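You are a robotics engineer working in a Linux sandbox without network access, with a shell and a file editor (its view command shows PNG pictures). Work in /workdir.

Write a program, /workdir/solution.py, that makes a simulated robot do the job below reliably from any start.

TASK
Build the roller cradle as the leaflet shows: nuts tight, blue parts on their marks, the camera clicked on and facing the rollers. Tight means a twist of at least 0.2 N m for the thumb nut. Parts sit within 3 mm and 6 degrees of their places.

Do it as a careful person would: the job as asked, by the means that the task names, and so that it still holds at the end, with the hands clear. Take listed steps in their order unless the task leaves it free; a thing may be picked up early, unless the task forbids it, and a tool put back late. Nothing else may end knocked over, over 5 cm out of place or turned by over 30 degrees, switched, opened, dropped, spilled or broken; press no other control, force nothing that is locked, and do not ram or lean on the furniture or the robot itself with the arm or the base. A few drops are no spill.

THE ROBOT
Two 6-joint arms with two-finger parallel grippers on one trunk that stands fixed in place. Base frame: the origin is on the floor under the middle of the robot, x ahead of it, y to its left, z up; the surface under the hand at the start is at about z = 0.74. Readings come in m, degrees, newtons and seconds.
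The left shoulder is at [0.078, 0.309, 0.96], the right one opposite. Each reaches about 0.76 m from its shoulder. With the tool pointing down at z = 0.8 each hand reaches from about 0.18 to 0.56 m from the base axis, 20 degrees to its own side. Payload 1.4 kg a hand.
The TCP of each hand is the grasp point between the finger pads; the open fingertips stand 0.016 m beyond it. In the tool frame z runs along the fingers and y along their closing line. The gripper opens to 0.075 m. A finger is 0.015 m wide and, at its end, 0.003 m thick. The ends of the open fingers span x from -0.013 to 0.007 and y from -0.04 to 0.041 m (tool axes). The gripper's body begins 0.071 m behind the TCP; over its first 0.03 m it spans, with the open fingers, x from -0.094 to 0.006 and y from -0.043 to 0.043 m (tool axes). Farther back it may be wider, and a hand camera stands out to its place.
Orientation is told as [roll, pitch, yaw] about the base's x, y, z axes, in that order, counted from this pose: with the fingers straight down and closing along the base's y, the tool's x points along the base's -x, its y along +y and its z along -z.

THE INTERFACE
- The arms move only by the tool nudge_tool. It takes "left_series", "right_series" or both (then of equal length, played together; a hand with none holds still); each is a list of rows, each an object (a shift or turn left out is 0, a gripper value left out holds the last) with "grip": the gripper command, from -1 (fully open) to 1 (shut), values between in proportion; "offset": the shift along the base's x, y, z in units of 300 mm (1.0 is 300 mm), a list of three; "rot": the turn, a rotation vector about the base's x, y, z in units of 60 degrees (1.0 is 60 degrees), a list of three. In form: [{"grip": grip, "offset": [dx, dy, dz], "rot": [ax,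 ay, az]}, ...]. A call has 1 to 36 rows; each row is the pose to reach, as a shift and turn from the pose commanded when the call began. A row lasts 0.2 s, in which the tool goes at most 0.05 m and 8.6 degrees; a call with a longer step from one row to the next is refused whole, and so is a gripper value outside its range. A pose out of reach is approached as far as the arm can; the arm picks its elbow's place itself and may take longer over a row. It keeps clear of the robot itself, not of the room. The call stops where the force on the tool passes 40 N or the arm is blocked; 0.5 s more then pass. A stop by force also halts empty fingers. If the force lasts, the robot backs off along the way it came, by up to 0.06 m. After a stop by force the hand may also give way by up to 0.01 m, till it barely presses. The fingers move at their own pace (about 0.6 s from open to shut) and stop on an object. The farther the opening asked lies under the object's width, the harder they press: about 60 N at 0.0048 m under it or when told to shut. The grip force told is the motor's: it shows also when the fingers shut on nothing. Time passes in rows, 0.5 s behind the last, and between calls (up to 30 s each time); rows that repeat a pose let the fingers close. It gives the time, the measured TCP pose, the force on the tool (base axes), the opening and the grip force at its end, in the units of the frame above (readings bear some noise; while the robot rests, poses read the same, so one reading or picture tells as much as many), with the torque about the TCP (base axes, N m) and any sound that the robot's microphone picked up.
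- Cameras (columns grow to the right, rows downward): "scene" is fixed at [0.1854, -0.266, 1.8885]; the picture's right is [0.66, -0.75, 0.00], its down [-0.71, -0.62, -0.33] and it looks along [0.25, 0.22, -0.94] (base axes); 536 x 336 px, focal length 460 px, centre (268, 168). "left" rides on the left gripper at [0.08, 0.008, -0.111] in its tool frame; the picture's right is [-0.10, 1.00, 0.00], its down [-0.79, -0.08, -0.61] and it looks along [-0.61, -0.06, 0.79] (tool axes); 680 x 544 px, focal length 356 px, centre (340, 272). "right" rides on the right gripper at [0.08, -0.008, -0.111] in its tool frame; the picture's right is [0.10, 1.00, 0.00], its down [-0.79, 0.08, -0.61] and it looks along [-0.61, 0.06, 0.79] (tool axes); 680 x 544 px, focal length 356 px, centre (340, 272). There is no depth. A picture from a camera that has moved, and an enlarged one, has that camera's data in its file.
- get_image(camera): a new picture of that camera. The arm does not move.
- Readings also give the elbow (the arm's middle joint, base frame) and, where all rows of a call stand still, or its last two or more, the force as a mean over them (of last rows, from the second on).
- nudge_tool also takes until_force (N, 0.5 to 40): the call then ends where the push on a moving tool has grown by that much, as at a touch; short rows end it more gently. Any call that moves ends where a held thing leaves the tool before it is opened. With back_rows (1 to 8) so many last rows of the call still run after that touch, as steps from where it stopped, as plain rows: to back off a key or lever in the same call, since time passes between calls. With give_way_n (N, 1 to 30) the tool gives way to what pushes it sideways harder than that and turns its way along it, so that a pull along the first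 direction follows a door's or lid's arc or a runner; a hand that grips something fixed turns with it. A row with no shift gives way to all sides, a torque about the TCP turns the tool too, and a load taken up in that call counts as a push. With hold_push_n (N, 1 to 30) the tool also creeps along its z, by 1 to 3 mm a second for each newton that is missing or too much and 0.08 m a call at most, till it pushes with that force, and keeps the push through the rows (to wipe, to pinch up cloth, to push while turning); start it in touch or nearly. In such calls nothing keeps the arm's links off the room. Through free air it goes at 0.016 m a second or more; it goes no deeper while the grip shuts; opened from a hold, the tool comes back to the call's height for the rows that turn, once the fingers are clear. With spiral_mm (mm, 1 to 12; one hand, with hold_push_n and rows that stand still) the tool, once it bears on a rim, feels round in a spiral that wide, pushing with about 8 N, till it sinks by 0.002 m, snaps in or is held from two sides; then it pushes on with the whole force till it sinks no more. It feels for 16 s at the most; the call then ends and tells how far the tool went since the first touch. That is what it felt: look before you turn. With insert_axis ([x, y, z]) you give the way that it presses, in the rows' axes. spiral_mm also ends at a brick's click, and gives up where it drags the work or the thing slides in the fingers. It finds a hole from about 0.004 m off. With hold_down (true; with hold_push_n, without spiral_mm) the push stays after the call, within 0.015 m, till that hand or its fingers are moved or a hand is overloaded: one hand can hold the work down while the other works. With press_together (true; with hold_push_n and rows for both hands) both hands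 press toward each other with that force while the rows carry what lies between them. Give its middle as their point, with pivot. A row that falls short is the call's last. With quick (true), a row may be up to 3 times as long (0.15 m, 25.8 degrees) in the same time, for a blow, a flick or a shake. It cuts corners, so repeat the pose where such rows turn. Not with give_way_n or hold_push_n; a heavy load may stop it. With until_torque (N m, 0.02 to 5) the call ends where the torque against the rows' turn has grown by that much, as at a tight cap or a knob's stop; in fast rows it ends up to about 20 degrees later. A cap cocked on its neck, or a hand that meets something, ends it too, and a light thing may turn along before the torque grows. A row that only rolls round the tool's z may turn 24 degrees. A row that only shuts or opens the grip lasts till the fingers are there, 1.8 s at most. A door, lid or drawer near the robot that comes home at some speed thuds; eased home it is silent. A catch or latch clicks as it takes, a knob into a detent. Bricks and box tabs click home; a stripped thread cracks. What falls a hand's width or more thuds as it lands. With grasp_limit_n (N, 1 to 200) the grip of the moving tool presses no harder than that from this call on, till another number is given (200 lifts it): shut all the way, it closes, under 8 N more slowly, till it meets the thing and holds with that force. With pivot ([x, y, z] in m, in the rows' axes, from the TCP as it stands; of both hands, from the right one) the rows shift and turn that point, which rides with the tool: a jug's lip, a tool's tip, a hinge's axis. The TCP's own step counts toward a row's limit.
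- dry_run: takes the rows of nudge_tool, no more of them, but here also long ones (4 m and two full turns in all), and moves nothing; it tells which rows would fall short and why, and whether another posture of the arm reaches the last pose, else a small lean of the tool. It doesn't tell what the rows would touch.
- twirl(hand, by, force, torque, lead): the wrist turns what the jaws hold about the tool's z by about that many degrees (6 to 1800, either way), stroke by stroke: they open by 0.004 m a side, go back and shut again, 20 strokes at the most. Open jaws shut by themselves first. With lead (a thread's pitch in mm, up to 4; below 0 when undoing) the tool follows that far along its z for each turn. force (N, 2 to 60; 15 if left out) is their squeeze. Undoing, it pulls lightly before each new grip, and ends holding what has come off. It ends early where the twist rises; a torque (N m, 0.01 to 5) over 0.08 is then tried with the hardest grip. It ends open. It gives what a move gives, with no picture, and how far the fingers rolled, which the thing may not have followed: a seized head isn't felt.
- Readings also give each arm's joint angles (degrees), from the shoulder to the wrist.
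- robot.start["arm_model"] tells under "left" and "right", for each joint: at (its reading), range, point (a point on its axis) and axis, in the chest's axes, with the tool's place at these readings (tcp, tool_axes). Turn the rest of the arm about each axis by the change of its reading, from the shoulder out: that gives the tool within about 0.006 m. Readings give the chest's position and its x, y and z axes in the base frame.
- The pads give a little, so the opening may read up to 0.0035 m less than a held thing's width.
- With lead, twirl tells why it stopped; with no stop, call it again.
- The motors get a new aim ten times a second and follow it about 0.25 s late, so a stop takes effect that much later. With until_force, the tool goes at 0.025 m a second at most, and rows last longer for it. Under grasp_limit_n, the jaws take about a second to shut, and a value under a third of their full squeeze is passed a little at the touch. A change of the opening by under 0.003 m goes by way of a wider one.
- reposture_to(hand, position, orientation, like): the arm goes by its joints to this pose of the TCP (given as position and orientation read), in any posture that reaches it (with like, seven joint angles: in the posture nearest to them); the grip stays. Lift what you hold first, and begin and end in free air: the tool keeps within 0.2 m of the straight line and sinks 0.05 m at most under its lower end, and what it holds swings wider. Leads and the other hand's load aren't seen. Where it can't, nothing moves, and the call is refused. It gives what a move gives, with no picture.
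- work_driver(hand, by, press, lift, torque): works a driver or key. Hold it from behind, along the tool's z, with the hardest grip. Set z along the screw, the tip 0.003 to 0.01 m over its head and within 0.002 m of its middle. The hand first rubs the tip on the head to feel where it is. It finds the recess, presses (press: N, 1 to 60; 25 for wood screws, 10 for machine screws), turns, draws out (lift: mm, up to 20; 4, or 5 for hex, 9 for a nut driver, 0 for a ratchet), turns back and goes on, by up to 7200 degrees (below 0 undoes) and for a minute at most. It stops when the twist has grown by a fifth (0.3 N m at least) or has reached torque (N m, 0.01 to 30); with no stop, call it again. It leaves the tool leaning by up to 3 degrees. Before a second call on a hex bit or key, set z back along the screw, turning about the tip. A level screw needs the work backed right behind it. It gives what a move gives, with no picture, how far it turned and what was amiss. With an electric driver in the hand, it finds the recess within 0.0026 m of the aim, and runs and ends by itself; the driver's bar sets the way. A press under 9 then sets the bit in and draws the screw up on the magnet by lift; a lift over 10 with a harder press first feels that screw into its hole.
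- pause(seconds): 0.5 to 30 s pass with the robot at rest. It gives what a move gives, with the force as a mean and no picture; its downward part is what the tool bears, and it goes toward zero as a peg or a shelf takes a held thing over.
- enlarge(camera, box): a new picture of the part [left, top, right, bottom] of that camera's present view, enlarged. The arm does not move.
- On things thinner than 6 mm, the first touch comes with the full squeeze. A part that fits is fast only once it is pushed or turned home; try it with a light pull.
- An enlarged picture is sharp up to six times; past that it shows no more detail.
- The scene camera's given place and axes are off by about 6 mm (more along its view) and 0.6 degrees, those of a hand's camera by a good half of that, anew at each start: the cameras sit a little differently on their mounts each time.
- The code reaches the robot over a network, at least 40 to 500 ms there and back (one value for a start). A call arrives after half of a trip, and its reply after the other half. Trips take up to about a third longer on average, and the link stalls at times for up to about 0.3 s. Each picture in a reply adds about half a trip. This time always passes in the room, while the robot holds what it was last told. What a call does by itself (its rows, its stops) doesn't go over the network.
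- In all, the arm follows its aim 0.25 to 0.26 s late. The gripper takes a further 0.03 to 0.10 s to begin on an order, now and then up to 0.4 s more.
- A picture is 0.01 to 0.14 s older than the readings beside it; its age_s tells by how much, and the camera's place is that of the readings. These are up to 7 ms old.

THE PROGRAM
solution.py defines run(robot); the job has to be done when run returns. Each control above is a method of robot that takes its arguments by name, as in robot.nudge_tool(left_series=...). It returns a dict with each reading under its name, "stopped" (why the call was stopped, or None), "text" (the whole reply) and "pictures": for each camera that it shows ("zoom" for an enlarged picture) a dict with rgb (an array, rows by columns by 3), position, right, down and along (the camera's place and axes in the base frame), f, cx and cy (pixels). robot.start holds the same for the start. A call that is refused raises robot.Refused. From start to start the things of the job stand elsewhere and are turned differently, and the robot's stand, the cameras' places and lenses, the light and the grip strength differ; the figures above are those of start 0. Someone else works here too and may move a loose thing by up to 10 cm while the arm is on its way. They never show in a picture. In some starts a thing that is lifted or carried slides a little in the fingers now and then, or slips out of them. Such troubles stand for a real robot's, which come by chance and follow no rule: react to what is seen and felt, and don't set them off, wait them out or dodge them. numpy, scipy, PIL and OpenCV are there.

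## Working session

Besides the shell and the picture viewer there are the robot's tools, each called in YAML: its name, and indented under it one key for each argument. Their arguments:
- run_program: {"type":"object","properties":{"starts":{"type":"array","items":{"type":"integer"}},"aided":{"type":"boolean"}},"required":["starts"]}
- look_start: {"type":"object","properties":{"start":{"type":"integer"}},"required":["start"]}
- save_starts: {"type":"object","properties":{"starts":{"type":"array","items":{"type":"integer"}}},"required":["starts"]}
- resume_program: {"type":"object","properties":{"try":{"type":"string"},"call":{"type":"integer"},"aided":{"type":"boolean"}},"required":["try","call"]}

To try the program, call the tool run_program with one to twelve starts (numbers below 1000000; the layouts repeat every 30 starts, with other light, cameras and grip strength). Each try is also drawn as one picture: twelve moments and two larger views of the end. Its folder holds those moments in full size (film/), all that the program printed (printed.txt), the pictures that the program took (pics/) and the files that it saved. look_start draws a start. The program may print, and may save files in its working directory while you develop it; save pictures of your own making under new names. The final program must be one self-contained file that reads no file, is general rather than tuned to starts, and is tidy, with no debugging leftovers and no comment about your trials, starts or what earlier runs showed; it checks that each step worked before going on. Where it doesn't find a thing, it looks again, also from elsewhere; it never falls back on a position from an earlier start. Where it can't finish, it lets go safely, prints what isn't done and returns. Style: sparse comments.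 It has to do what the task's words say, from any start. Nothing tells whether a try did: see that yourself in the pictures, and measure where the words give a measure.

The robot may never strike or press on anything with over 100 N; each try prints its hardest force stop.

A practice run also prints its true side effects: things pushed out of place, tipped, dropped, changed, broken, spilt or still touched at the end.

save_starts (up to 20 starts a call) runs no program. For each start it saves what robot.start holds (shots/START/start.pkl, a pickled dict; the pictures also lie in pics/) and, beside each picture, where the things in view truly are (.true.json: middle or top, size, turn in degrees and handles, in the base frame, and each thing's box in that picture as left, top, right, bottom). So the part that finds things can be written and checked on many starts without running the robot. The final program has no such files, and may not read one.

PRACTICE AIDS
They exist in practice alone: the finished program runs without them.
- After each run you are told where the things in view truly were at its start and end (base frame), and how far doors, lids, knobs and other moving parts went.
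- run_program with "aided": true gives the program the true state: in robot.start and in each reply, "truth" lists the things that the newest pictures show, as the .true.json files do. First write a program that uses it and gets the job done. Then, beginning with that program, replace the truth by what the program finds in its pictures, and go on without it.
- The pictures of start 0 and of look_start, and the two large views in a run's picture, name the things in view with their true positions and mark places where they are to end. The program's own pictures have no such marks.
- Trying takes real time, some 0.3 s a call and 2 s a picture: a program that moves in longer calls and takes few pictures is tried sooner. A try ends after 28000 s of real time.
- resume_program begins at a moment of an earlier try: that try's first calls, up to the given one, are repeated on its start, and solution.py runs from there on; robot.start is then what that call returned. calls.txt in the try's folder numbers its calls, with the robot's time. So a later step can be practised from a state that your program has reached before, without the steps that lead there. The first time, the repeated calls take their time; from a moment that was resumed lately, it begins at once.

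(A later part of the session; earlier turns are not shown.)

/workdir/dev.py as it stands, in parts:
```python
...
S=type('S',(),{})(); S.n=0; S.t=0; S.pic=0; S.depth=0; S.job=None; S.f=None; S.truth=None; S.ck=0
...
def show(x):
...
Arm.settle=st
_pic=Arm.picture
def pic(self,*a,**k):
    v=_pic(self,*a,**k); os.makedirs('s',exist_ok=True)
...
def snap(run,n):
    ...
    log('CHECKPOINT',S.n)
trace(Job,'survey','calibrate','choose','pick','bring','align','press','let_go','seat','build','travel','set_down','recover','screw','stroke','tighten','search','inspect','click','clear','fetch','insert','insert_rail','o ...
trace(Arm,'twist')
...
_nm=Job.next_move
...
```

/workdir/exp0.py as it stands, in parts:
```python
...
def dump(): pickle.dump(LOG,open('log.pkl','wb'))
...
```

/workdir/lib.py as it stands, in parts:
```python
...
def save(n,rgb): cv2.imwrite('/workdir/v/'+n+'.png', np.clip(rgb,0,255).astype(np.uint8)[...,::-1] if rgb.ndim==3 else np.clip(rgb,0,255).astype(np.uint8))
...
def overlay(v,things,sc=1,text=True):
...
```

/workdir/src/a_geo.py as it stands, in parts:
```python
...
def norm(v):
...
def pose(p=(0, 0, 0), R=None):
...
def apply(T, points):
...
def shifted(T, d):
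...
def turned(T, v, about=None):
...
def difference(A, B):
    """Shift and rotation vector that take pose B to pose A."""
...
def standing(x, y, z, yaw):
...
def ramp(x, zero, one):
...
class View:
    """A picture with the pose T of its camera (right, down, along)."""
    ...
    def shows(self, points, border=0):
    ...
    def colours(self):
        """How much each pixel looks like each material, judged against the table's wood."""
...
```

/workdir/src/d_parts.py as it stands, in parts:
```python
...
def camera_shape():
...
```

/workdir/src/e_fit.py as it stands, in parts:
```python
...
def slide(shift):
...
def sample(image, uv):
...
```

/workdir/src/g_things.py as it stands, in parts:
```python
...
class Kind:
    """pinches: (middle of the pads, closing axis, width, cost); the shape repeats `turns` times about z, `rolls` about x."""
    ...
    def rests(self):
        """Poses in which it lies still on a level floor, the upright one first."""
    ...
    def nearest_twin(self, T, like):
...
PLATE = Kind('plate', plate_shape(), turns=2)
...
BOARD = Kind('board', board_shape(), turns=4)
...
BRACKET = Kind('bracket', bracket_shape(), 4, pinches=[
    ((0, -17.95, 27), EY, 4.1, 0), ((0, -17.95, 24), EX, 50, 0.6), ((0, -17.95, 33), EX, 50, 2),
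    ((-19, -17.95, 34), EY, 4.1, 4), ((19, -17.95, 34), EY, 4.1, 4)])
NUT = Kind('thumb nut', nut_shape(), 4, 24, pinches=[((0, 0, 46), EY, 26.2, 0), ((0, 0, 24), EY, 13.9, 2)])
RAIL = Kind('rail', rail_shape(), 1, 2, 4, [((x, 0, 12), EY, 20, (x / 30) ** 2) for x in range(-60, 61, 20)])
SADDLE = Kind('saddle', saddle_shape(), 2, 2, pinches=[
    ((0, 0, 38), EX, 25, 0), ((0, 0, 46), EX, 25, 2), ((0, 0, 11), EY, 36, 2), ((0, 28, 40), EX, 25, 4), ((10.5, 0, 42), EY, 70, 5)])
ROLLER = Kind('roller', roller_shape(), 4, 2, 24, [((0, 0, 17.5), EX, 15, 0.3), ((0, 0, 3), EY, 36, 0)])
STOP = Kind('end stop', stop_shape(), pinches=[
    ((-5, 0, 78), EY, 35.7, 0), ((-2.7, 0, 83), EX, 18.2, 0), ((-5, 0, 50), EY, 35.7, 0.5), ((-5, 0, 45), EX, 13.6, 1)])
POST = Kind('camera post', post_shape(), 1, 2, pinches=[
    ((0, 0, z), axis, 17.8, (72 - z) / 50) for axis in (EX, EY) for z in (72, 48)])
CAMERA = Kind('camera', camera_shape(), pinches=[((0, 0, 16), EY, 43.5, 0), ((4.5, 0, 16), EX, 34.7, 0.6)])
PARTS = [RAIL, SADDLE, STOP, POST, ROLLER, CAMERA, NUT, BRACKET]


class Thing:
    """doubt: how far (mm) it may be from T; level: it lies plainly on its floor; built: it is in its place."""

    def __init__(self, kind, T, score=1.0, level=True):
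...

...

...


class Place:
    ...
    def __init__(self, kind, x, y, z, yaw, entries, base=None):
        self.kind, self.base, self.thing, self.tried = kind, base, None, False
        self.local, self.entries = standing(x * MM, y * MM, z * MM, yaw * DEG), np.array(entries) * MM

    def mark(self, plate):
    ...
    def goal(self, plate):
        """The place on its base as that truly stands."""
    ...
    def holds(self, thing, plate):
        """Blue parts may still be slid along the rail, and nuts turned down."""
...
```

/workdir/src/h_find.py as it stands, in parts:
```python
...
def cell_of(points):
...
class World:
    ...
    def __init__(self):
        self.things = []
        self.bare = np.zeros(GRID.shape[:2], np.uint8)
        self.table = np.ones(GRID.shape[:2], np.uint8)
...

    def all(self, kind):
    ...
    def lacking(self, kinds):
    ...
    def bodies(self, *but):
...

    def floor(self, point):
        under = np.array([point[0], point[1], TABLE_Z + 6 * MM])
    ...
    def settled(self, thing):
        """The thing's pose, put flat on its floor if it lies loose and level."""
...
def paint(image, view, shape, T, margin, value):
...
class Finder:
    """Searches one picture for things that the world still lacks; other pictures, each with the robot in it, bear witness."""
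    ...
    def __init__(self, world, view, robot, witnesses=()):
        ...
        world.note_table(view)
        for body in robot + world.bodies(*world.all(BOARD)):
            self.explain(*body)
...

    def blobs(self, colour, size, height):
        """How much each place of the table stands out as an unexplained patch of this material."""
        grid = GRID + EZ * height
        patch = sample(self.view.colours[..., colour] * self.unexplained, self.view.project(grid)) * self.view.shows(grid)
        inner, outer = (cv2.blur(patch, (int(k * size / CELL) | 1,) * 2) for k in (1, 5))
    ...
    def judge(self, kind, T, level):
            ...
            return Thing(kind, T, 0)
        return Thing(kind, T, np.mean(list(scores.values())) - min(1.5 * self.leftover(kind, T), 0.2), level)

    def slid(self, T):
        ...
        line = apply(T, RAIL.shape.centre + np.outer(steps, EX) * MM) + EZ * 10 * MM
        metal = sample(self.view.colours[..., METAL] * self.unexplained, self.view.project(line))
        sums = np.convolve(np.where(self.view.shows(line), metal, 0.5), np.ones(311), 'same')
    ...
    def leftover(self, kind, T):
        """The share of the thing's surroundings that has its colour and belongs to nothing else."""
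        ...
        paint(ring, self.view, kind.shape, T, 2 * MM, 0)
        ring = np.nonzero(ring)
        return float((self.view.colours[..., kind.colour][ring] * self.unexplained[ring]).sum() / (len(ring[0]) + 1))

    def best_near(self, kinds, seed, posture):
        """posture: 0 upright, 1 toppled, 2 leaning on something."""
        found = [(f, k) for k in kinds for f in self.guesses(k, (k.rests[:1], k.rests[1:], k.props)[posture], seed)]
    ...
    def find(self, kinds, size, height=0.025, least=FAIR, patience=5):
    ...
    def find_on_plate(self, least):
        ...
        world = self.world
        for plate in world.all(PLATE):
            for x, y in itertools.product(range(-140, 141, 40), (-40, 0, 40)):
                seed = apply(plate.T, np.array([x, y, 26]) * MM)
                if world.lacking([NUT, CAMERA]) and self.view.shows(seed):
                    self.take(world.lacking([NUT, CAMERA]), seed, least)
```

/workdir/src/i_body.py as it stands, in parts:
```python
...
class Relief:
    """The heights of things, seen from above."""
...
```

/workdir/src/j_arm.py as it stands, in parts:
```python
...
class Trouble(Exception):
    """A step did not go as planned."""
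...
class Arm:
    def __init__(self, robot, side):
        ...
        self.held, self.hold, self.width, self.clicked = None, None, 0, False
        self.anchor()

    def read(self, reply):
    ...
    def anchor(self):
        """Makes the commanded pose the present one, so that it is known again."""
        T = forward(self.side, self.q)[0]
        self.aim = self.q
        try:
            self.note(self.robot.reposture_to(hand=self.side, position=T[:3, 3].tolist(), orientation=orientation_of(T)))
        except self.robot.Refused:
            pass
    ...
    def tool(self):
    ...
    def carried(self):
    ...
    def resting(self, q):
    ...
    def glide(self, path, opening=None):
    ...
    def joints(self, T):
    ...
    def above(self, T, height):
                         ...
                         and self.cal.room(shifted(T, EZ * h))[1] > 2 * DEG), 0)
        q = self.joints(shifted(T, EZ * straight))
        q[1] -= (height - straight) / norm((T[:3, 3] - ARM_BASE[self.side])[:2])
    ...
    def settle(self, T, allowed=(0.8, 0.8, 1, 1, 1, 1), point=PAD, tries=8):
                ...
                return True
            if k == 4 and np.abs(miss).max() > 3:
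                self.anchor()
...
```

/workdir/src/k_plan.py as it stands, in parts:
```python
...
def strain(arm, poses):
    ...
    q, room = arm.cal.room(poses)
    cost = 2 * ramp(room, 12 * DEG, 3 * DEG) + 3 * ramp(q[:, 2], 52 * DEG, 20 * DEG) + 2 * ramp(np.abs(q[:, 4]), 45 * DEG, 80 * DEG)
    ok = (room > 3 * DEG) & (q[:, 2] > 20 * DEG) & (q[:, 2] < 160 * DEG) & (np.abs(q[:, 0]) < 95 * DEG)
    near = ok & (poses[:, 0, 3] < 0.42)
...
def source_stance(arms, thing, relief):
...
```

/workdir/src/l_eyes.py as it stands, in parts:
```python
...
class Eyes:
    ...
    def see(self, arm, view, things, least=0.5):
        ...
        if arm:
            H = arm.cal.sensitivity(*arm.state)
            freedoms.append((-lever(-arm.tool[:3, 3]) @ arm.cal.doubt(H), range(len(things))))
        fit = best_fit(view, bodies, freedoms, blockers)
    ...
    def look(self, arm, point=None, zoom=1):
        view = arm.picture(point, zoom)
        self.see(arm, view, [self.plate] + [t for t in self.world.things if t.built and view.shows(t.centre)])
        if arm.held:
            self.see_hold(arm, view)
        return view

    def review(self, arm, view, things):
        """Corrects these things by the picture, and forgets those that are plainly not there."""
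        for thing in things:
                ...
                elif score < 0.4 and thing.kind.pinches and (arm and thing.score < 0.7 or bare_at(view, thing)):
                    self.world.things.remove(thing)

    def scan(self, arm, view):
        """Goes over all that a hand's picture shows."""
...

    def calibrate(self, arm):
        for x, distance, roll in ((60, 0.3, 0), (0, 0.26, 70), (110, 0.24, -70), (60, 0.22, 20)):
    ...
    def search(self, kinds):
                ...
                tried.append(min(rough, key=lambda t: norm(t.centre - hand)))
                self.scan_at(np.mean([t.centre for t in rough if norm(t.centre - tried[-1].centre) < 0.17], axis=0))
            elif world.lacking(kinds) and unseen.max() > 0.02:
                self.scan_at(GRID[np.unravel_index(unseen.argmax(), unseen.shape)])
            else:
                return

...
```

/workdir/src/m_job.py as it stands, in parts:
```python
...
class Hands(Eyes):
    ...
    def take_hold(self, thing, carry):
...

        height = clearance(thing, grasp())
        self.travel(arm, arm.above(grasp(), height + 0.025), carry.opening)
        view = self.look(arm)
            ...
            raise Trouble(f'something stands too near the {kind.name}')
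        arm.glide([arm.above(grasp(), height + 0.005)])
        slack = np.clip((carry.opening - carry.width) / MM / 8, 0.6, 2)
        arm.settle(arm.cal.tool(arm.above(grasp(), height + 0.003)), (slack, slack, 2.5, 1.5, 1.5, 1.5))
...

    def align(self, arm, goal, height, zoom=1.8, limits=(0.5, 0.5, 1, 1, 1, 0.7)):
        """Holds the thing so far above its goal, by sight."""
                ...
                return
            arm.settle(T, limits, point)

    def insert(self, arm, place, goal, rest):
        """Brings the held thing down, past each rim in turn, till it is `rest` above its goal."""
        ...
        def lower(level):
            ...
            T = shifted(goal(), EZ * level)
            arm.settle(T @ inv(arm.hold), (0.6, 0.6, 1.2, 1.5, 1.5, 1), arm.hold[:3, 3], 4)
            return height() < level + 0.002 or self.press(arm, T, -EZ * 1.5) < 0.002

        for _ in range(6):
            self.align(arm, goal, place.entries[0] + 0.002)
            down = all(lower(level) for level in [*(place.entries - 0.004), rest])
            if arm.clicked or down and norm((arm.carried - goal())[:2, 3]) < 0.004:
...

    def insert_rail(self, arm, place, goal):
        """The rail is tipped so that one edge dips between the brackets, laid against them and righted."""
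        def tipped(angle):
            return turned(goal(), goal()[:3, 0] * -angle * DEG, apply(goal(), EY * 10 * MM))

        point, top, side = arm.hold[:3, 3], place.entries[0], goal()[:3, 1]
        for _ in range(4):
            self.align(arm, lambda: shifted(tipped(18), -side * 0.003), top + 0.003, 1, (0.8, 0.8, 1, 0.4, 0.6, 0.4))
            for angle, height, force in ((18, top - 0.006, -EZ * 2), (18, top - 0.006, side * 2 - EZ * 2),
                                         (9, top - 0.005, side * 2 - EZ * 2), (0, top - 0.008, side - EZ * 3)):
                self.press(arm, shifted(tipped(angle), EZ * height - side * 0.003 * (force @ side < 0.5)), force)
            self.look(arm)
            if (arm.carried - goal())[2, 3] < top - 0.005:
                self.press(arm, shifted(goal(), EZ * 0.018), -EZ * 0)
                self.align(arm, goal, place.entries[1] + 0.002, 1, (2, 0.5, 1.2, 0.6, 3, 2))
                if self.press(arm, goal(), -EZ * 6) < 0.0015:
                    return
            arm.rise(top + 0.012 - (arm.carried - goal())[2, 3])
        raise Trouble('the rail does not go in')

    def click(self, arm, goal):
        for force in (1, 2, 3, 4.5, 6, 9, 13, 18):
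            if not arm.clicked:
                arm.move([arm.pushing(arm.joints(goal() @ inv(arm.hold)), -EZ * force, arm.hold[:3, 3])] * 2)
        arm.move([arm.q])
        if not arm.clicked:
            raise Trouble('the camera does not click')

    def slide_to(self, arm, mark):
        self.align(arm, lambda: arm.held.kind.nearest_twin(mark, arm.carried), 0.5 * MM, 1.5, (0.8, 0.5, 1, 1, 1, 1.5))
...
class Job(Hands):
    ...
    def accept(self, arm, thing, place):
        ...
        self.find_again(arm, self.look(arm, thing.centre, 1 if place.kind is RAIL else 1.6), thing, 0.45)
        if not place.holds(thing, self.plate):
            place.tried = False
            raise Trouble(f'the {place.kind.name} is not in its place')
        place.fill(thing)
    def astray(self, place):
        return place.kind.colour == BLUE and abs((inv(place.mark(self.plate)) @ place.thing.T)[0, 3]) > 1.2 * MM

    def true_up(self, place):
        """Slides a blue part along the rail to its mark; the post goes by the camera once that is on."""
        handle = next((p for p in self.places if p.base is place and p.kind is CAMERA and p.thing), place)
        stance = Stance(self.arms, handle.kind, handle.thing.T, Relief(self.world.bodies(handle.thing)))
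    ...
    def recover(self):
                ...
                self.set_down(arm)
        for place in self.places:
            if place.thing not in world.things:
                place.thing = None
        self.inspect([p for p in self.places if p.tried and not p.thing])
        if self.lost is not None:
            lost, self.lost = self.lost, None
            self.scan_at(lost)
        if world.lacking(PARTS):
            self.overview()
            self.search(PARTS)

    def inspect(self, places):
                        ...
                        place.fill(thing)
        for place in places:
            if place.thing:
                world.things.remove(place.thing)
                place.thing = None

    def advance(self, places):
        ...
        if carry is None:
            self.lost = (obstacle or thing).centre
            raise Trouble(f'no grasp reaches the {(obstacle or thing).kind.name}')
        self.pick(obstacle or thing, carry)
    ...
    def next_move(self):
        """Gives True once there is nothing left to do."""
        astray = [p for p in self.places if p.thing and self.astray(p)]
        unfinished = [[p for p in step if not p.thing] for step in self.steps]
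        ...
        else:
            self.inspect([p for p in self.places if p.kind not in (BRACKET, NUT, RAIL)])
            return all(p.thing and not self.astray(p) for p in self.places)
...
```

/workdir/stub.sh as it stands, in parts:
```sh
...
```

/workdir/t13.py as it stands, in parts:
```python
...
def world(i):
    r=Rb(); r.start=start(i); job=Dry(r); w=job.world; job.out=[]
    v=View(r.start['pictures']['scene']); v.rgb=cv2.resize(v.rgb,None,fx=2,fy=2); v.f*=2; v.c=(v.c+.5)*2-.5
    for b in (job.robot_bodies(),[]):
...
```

View /workdir/v/a.png

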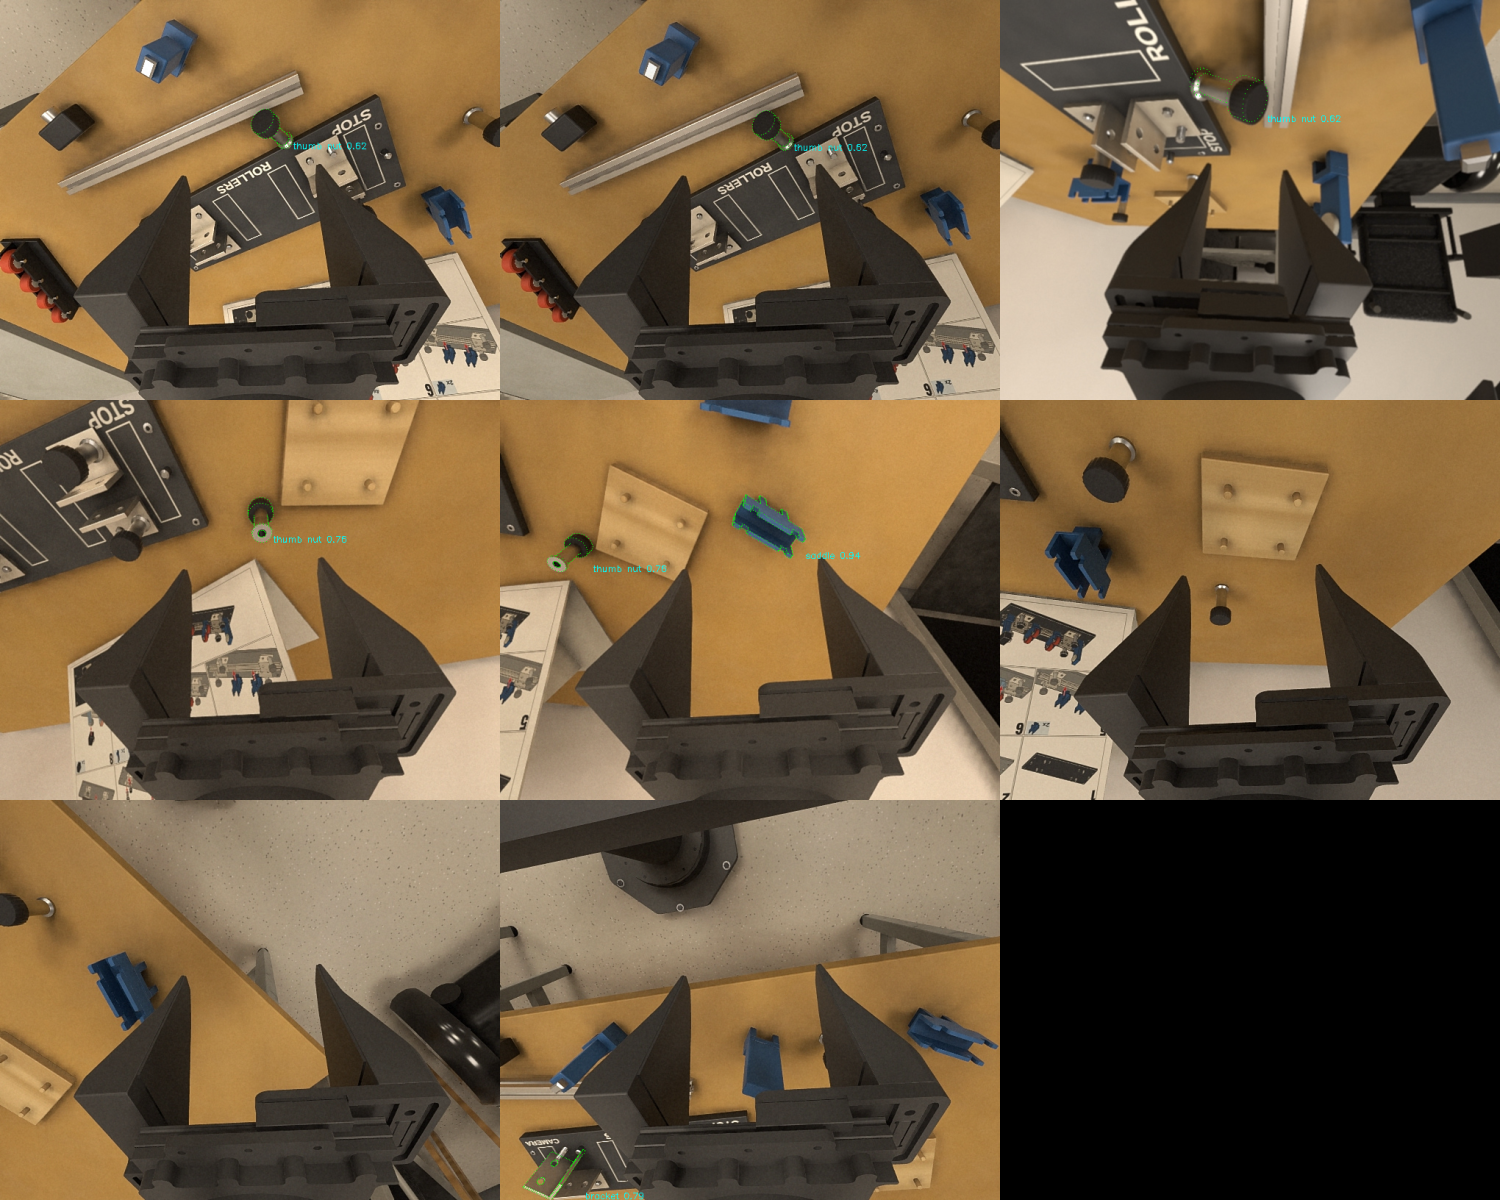

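```bash
cd /workdir && ./edit <<'E'
sub('src/h_find.py',("        for body in robot + world.bodies(*world.all(BOARD)):","    def blobs("),'''        for plate in world.all(PLATE):
            paint(self.unexplained, view, *plate.body, 2 * MM, 0.5)
        for body in robot + world.bodies(*world.all(BOARD), *world.all(PLATE)):
            self.explain(*body)

    def explain(self, shape, T):
        paint(self.unexplained, self.view, shape, T, 2 * MM, 0)

    def fresh(self, colour):
        """The pixels of this material that nothing known accounts for; the plate accounts for black alone."""
        return self.view.colours[..., colour] * (self.unexplained > (0.7 if colour == BLACK else 0.2))

''',
"patch = sample(self.view.colours[..., colour] * self.unexplained,","patch = sample(self.fresh(colour),",
"metal = sample(self.view.colours[..., METAL] * self.unexplained,","metal = sample(self.fresh(METAL),",
("        ring = np.nonzero(ring)","\n    def best_near"),"        return float(self.fresh(kind.colour)[ring > 0].sum() / (ring.sum() + 1))\n",
"        self.things = []\n","        self.things, self.refuted = [], []\n",
"        return Thing(kind, T, np.mean(list(scores.values())) - min(1.5 * self.leftover(kind, T), 0.2), level)\n",
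'''        thing = Thing(kind, T, np.mean(list(scores.values())) - min(1.5 * self.leftover(kind, T), 0.2))
        thing.level = level or (np.abs(difference(world.settled(thing), T)) < 5 * UNITS).all()
        if len(views) > 1:
            thing.doubt = 3.0
        else:
            thing.score -= 0.15 * sum(t.kind is kind and norm(t.centre - thing.centre) < 0.012 for t in world.refuted)
        return thing
''',
"    def floor(self, point):","    def refute(self, thing):\n        self.things.remove(thing)\n        self.refuted.append(thing)\n\n    def floor(self, point):")
sub('src/l_eyes.py',"    def calibrate(self, arm):",'''    def hunt(self, point):
        """Looks at a place from several sides, as long as parts lack."""
        for aside in ((0, 0, 0), (0, 0.1, 0), (0, -0.1, 0), (-0.08, 0, 0)):
            self.scan_at(point + aside, 0.26)
            if not self.world.lacking(PARTS) and all(t.doubt <= 3 for t in self.world.things if norm(t.centre - point) < 0.05):
                break

    def calibrate(self, arm):''',
"axis=0))\n            elif world.lacking(kinds)","""axis=0))
                if tried[-1].doubt > 3 and tried[-1].kind.pinches:
                    world.things = [t for t in world.things if t is not tried[-1]]
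                    self.hunt(tried[-1].centre)
            elif world.lacking(kinds)""",
"        if arm:\n            H = arm.cal.sensitivity","        freedoms += [(slide(self.plate.T[:3, 0] * 2.5), [k]) for k, t in enumerate(things) if t.built and t.kind in RIDERS]\n        if arm:\n            H = arm.cal.sensitivity",
("        self.see(arm, view, [self.plate] + [t for","        if arm.held:\n            self.see_hold"),'''        built = [t for t in self.world.things if t.built and t is not arm.held and view.shows(t.centre)]
        self.see(arm, view, [self.plate] + built)
        for thing in built:
            if thing.kind.colour == BLUE:
                self.see(arm, view, [thing], 0.7)
''')
sub('src/g_things.py',"\n\nclass Thing:","RIDERS = [SADDLE, STOP, POST, ROLLER, CAMERA]\n\n\nclass Thing:","NUT, BRACKET]\nRIDERS","NUT, BRACKET]\nRIDERS",
"self.thing, self.tried = kind, base, None, False","self.thing, self.tried, self.slides = kind, base, None, False, 0")
sub('src/j_arm.py',"""                self.aim = self.q
                if 'now the measured one' not in reply['text']:
                    self.anchor()
""","                self.anchor()\n",
"        q = self.joints(shifted(T, EZ * straight))","        q = self.cal.joints(shifted(T, EZ * straight))",
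"if k == 4 and np.abs(miss).max() > 3:","if k == 4 and np.abs(miss).max() > 2.5:")
sub('src/k_plan.py',"    cost = 2 * ramp(room, 12 * DEG, 3 * DEG) + 3 * ramp(q[:, 2], 52 * DEG, 20 * DEG) + 2 * ramp(np.abs(q[:, 4]), 45 * DEG, 80 * DEG)\n",
"    cost = 2 * ramp(room, 12 * DEG, 3 * DEG) + 14 * ramp(q[:, 2], 58 * DEG, 20 * DEG) ** 2 + 2 * ramp(np.abs(q[:, 4]), 45 * DEG, 80 * DEG)\n")
sub('src/m_job.py',"            self.world.things.remove(thing)\n            self.lost = thing.centre\n","            self.world.refute(thing)\n            self.lost = thing.centre\n",
"        height = clearance(thing, grasp())\n","        height, planned, self.recent = clearance(thing, grasp()), strain(arm, grasp()[None]), []\n",
"        arm.glide([arm.above(grasp(), height + 0.005)])\n","""        if strain(arm, grasp()[None]) > planned + 2.5:
            raise Trouble(f'the {kind.name} needs another grasp')
        arm.glide([arm.above(grasp(), height + 0.005)])
""",
"limits=(0.5, 0.5, 1, 1, 1, 0.7)):","limits=(0.5, 0.5, 1.3, 1, 1, 0.7)):",
"            arm.settle(T, limits, point)\n","            arm.settle(T, limits, point)\n            limits = np.multiply(limits, (1.05, 1.05, 1.1, 1.3, 1.3, 1.15))\n",
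("            arm.settle(T @ inv(arm.hold), (0.6, 0.6, 1.2","        for _ in range(6):"),'''            arm.settle(T @ inv(arm.hold), (0.6, 0.6, 1.2, 2, 2, 1.3), arm.hold[:3, 3], 4)
            if height() > level + 0.002:
                self.press(arm, T, -EZ * 1.5)
            return height() < max(level + 0.002, min(place.entries[-1] - 0.004, 0.005))

''',
"self.align(arm, goal, place.entries[0] + 0.002)\n            down","self.align(arm, goal, place.entries[0] + 0.003)\n            down",
("    def insert_rail(self, arm, place, goal):","    def click("),'''    def insert_rail(self, arm, place, goal):
        """The rail is tipped so that one edge dips between the brackets, laid against them and righted."""
        def tipped(angle, way):
            return turned(goal(), goal()[:3, 0] * -way * angle * DEG, apply(goal(), EY * way * 10 * MM))

        top = place.entries[0]
        strains = {way: strain(arm, (shifted(tipped(14, way), EZ * top) @ inv(arm.hold))[None])[0] for way in (1, -1)}
        ways = [way for way in sorted(strains, key=strains.get) if strains[way] <= min(strains.values()) + 1]
        for way in (ways * 5)[:5]:
            side = goal()[:3, 1] * way
            self.align(arm, lambda: shifted(tipped(14, way), -side * 0.003), top + 0.004, 1, (0.8, 0.8, 1.5, 0.4, 1, 0.4))
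            for angle, depth, back, push in ((14, 5, 3, 0), (14, 8, 0, 3), (7, 14, 0, 2), (0, 20, 0, 0)):
                self.press(arm, shifted(tipped(angle, way), EZ * (top - depth * MM) - side * back * MM), side * push - EZ * angle / 5)
            self.look(arm)
            if (arm.carried - goal())[2, 3] < top - 0.012 and self.lay_rail(arm, place, goal):
                return
            arm.rise(top + 0.012 - (arm.carried - goal())[2, 3])
        raise Trouble('the rail does not go in')

    def lay_rail(self, arm, place, goal):
        """Its ends are out of sight; one that comes down on its pin shows in the rail's slope."""
        for _ in range(8):
            self.align(arm, goal, place.entries[1] + 0.004, 1, (2, 0.6, 2, 0.8, 4, 2))
            if self.press(arm, goal(), -EZ * 5) < 0.002:
                return True
            self.look(arm)
            arm.hold = arm.hold @ pose(EX * np.sign(arm.carried[2, 0]) * 0.002)

''',
("        if not place.holds(thing, self.plate):\n            place.tried = False\n","            raise Trouble(f'the {place.kind.name} is not in"),"        if not place.holds(thing, self.plate):\n",
"abs((inv(place.mark(self.plate)) @ place.thing.T)[0, 3]) > 1.2 * MM","abs((inv(place.mark(self.plate)) @ place.thing.T)[0, 3]) > min(1.3 + 0.2 * place.slides, 2.5) * MM",
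"        handle = next((p for p in self.places if p.base is place","        place.slides += 1\n        handle = next((p for p in self.places if p.base is place",
"            if arm.held:\n                self.set_down(arm)\n        for place in self.places:","""            if arm.held:
                thing = arm.held
                self.set_down(arm)
                world.things.remove(thing)
                self.lost = thing.centre
        for place in self.places:""",
"            self.scan_at(lost)\n","            self.hunt(lost)\n",
"        for place in places:\n            if place.thing:\n                world.things.remove(place.thing)\n                place.thing = None\n",
"        for place in places:\n            if place.thing:\n                world.things.remove(place.thing)\n            place.thing, place.tried = None, False\n",
"            self.lost = (obstacle or thing).centre\n","            self.world.refute(obstacle or thing)\n            self.lost = (obstacle or thing).centre\n",
("        astray = [p for p in self.places if p.thing and self.astray(p)]","        else:\n            self.inspect("),'''        for place in self.places:
            if place.base and place.thing:
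                place.thing.T = place.kind.nearest_twin(place.goal(self.plate), place.thing.T)
        astray = [p for p in self.places if p.thing and self.astray(p)]
        unfinished = next(filter(None, ([p for p in step if not p.thing] for step in self.steps)), [])
        if astray and not any(p.base is astray[0] for p in unfinished):
            self.true_up(astray[0])
        elif unfinished:
            self.advance(unfinished)
''',
"if p.kind not in (BRACKET, NUT, RAIL)])","if p.kind in RIDERS])")
sub('dev.py',"_pic=Arm.picture\n",'''_sd=Arm.send
def sd(self,aims,opening=None,**o):
    q0,a0,t0=self.q,self.aim,S.t; r=_sd(self,aims,opening,**o)
    with open('sends.pkl','ab') as f: pickle.dump((S.n,self.side,t0,S.t,q0,a0,np.array(aims),self.q,self.held and self.held.kind.name,self.resting(self.q)-self.q,r,[x.name for x in traceback.extract_stack()[-9:-1]]),f)
    return r
Arm.send=sd
_pic=Arm.picture
''',"'slide_to')","'slide_to','hunt','lay_rail')")
E
grep -n "true_up\|TROUBLE" runs/024_start121/log.txt | head; grep -n "true_up\|TROUBLE" runs/025_start121/log.txt | head -5; python3 t13.py 2>&1 | cut -c1-230
```

```text
1461: 883 1839.2   TROUBLE stopped in row 1 (left hand): the force on the tool passed its limit at 40 N (the readings are from after the stop); the commanded pose is now the measured one
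1466: 885 1841.8  TROUBLE out of reach
1481: 887 1848.2   TROUBLE the thumb nut is not where it was
1514: 910 1881.6   TROUBLE the thumb nut is not where it was
1546: 933 1914.7   TROUBLE the thumb nut is not where it was
1576: 956 1943.6   TROUBLE the thumb nut is not where it was
2477:1452 2660.9  TROUBLE no grasp reaches the camera
2492:1455 2666.7  TROUBLE no grasp reaches the camera
2507:1458 2671.4  TROUBLE no grasp reaches the camera
2522:1461 2676.2  TROUBLE no grasp reaches the camera
Still running in the background as job /tmp/bash_jobs.1000/8b84d6fd6e9a (pid 6480).
```

```bash
cd /workdir && cat > t21.py <<'E'
from t20 import *
job=ck('024_start121',1452); w=job.world
t=w.all(CAMERA)[0]; p=job.steps[-1][0]; rel=Relief(w.bodies(t))
print(show(t),t.T[:3,:3],t.score,job.plate.T[:3,3])
print(source_stance(job.arms,t,rel).costs.min(1), target_stance(job.arms,p,p.goal(job.plate),rel).costs.min(1))
for o in w.things:
    if o is not t and norm(o.centre-t.centre)<.25:
        r=Relief(w.bodies(t,o)); print(show(o),'%.2f'%o.score,source_stance(job.arms,t,r).costs.min(1))
j,a,v=snap('024_start121',1455); j.see(a,v,[j.plate]); save('a',overlay(v,[t]))
E
python3 t21.py
```

```text
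/workdir/runs/024_start121/ck1452.pkl
<camera [706 -554 754]> [[ 0.2694 -0.963   0.0029]
 [ 0.963   0.2694  0.0006]
 [-0.0014  0.0026  1.    ]] 0.8879153277024343 [ 0.559  -0.0897  0.752 ]
[inf inf] [   inf 0.4883]
<rack [504 -495 757]> 1.00 [inf inf]
```

View /workdir/v/a.png

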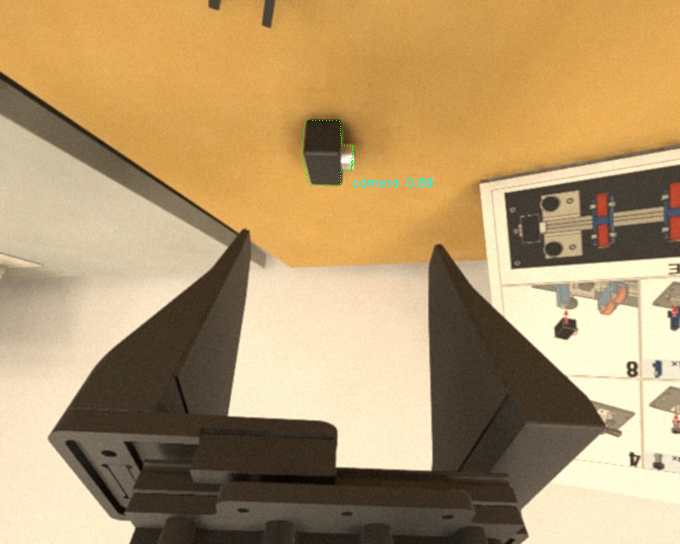

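```bash
cd /workdir && cat /tmp/bash_jobs.1000/8b84d6fd6e9a/stdout | tail -n +11 | cut -c1-200; kill -- -$(cat /tmp/bash_jobs.1000/8b84d6fd6e9a/pid); cat tr.py; cat > t23.py <<'E'
import os; os.environ['OPENBLAS_NUM_THREADS']='1'
from lib import *
from tr import truth
R={}
for i in range(30):
    for t in truth(i):
        R.setdefault(t['name'],[]).append((round(min(norm((np.array(t['centre'])-b)[:2]) for b in ARM_BASE.values()),3),i))
for k,v in R.items(): print(k,len(v),sorted(v)[::-1][:7])
E
python3 t23.py
```

```text
import json, pickle, numpy as np
def truth(i):
    out=[]
    for c in ('scene','left','right'):
        for t in json.load(open(f'shots/{i}/pics/000_{c}.true.json'))['things']:
            if not any(o['name']==t['name'] and o.get('centre')==t.get('centre') for o in out): out.append(t)
    return out
def start(i): return pickle.load(open(f'shots/{i}/start.pkl','rb'))
cradle bracket 120 [(0.736, 27), (0.706, 18), (0.697, 28), (0.697, 21), (0.676, 16), (0.675, 20), (0.668, 0)]
cradle rail 30 [(0.634, 15), (0.479, 9), (0.476, 20), (0.457, 12), (0.437, 8), (0.429, 11), (0.414, 25)]
roller saddle 60 [(0.72, 20), (0.677, 1), (0.662, 21), (0.625, 15), (0.625, 11), (0.609, 12), (0.604, 10)]
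roller 120 [(0.642, 26), (0.631, 25), (0.628, 3), (0.623, 29), (0.603, 13), (0.595, 17), (0.592, 26)]
end stop 30 [(0.554, 24), (0.517, 13), (0.514, 8), (0.499, 21), (0.443, 2), (0.43, 1), (0.418, 0)]
camera post 30 [(0.679, 14), (0.636, 10), (0.593, 11), (0.579, 7), (0.569, 29), (0.565, 2), (0.52, 22)]
thumb nut 90 [(0.684, 12), (0.65, 0), (0.635, 1), (0.632, 24), (0.618, 29), (0.616, 2), (0.606, 27)]
```

```bash
cd /workdir && ./edit <<'E'
sub('src/g_things.py',"CAMERA = Kind('camera', camera_shape(), pinches=[((0, 0, 16), EY, 43.5, 0), ((4.5, 0, 16), EX, 34.7, 0.6)])",
"""CAMERA = Kind('camera', camera_shape(), pinches=[
    ((0, 0, 16), EY, 43.5, 0), ((4.5, 0, 16), EX, 34.7, 0.6), *(((s * 6, 0, 23), EY, 43.5, 4) for s in (-1, 1)),
    *(((0, s * 16, 23), EX, 25.6, 4) for s in (-1, 1))])""")
E
cat > t23.py <<'E'
import os; os.environ['OPENBLAS_NUM_THREADS']='1'
from t13 import *
cv2.setNumThreads(1)
if sys.argv[1]=='a':
  job=world(0); arms=job.arms[1:]; rel=Relief([])
  for k,rest in [(k,k.rests[0]) for k in (CAMERA,BRACKET,SADDLE,NUT,POST,STOP)]+[(NUT,NUT.rests[1])]:
    out=[]
    for yaw in range(0,180,15):
        row=[]
        for r in np.arange(.78,.6,-.01):
            t=Thing(k,standing(.06+r,-.3,TABLE_Z,yaw*DEG)@rest); c=source_stance(arms,t,rel).costs.min()
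            if np.isfinite(c) and not row: row.append('%.0f'%(r*100))
            if c<11: row.append('%.0f'%(r*100)); break
        out.append('/'.join(row))
        if k is NUT and rest is k.rests[0]: break
    print(k.name,*out,flush=True)
else:
  for i in range(30):
    job=world(i); w=job.world; v=View(job.robot.start['pictures']['scene']); v.rgb=cv2.resize(v.rgb,None,fx=3,fy=3,interpolation=cv2.INTER_CUBIC); v.f*=3; v.c=(v.c+.5)*3-.5
    old=list(w.things); Finder(w,v,job.robot_bodies()).find([CAMERA,NUT],.022,.03,.3,4)
    print(i,[(t.kind.name[:3],round(REACH[cell_of(t.centre)],2).item(),round(float(t.score),1)) for t in w.things if t not in old],end='; ',flush=True)
E
timeout 550 python3 t23.py a > a.txt 2>&1 & timeout 550 python3 t23.py b; wait; cat a.txt
```

```text
0 [('cam', 0.64, 0.5)]; 1 [('cam', 0.69, 0.8)]; 2 [('cam', 0.17, 0.4)]; 3 [('thu', 0.42, 0.3), ('cam', 0.5, 0.3)]; 4 [('cam', 0.43, 0.8)]; 5 [('cam', 0.23, 0.6)]; 6 [('cam', 0.25, 0.5)]; 7 [('cam', 0.43, 0.3)]; 8 [('cam', 0.61, 0.5)]; 9 [('thu', 0.2, 0.3), ('cam', 0.72, 0.4)]; 10 [('cam', 0.49, 0.4)]; 11 [('cam', 0.76, 0.4), ('thu', 0.27, 0.3)]; 12 [('cam', 0.37, 0.5)]; 13 [('cam', 0.58, 0.3), ('thu', 0.49, 0.3)]; 14 [('cam', 0.17, 0.3)]; 15 [('cam', 0.74, 0.4)]; 16 [('cam', 0.59, 0.3)]; 17 [('cam', 0.26, 0.4), ('thu', 0.22, 0.3)]; 18 [('cam', 0.28, 0.3)]; 19 [('cam', 0.32, 0.8)]; 20 [('cam', 0.3, 0.3)]; 21 [('cam', 0.36, 0.4), ('thu', 0.56, 0.4)]; 22 [('cam', 0.27, 0.3)]; 23 [('cam', 0.28, 0.3), ('thu', 0.73, 0.3)]; 24 []; 25 [('cam', 0.29, 0.5)]; 26 [('cam', 0.19, 0.5), ('thu', 0.29, 0.4)]; 27 [('cam', 0.45, 0.7)]; 28 [('thu', 0.26, 0.4)]; 29 [('cam', 0.27, 0.6)]; camera 72/71 71/70 71/69 72/70 73/71 73/71 73/72 72/71 72/71 72/70 70/68 71/70
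bracket 74/73 73/72 73/71 72/70 69/68 70/69 70/70 70/69 69/68 72/70 73/71 73/72
saddle 74/73 73/72 72/71 74/73 75/74 75/74 75/75 75/74 75/74 74/73 72/71 73/72
thumb nut 73/72
camera post 75/75 75/75 75/74 75/74 75/74 75/75 75/75 75/75 75/74 75/74 75/74 75/75
end stop 76/75 75/74 74/73 75/74 75/74 75/75 75/75 75/74 75/74 75/74 73/72 74/74
thumb nut 60/60  62/61 65/65 67/67 69/68 69/68 70/69 69/68 68/67 65/64 61/60
```

```bash
cd /workdir && timeout 300 python3 t13.py 20 27 & cd /workdir; cat > t21.py <<'E'
from t20 import *
job,arm,v=snap('024_start149',913); arm.picture=lambda *a:v
P=job.plate; x=lambda:[round((inv(p.mark(P))@p.thing.T)[0,3]*1e3,1) for p in job.places if p.thing and p.kind in RIDERS]
print(x(),arm.tool[:3,3]); job.look(arm); print(x(),arm.tool[:3,3])
job=ck('024_start149',1023); job.recent=[]
for p in job.places: p.slides=0
class Stop(Exception): pass
def th(t,c): print(show(t),show(c)); raise Stop
job.take_hold=th
job.steps[3][0].thing.T[1,3]-=.002
try: _nm=Job.next_move; S.job=job; import dev; dev._nm(job)
except Stop: pass
E
python3 t21.py; wait; ./stub.sh; cat solution.py; python3 -m pyflakes --version; cat src/*.py > /tmp/all.py; python3 -m py_compile /tmp/all.py
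```

```text
[np.float64(1.7), np.float64(0.7)] [ 0.5015 -0.0021  0.8521]
[np.float64(3.7), np.float64(0.7)] [ 0.5013 -0.0018  0.8521]
/workdir/runs/024_start149/ck1023.pkl
<saddle [487 -3 780]> <carry right 1.6 w25 o41 lean 19 to [487 -3 753]>
20 [ 0.55 -0.01] -89 37s brL1 brR0 brL0 brR17 nuL3@130 nuR5@130 nuL0@220 raL4 saL1 saL17> saR1 roR3 roR2 roR2 roR2 stL0 poR0
27 [ 0.55 -0.01] -90 33s nuL0> brL3 brR15> brR0 brL2 brR2 nuL3@119 nuR3@130 nuL0@220 raR4 saL1 saL2 roR3 roR2 roR2 roR2 stL1 poR0
import sys; sys.path.insert(0,'/workdir')
from dev import *
S.limit=9; S.upto=99
def run(robot): main(robot,full)
python3.13: No module named pyflakes
```

```bash
cd /workdir && cat solution.py && cat stub.sh && cat build.sh && wc -l src/*.py
```

```text
import sys; sys.path.insert(0,'/workdir')
from dev import *
S.limit=9; S.upto=99
def run(robot): main(robot,full)
#!/bin/bash
# stub.sh [checkpoint] [limit] [upto]
ck=${1:+,\'$1\'}
printf "import sys; sys.path.insert(0,'/workdir')\nfrom dev import *\nS.limit=${2:-9}; S.upto=${3:-99}\ndef run(robot): main(robot,full$ck)\n" > /workdir/solution.py
#!/bin/bash
cat /workdir/src/*.py > /workdir/solution.py; cp /workdir/solution.py /workdir/final_$(date +%H%M).py.bak
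   146 src/a_geo.py
    61 src/b_kin.py
   154 src/c_shape.py
    98 src/d_parts.py
   176 src/e_fit.py
    93 src/f_cal.py
   182 src/g_things.py
   293 src/h_find.py
    74 src/i_body.py
   210 src/j_arm.py
   206 src/k_plan.py
   228 src/l_eyes.py
   436 src/m_job.py
  2357 total
```

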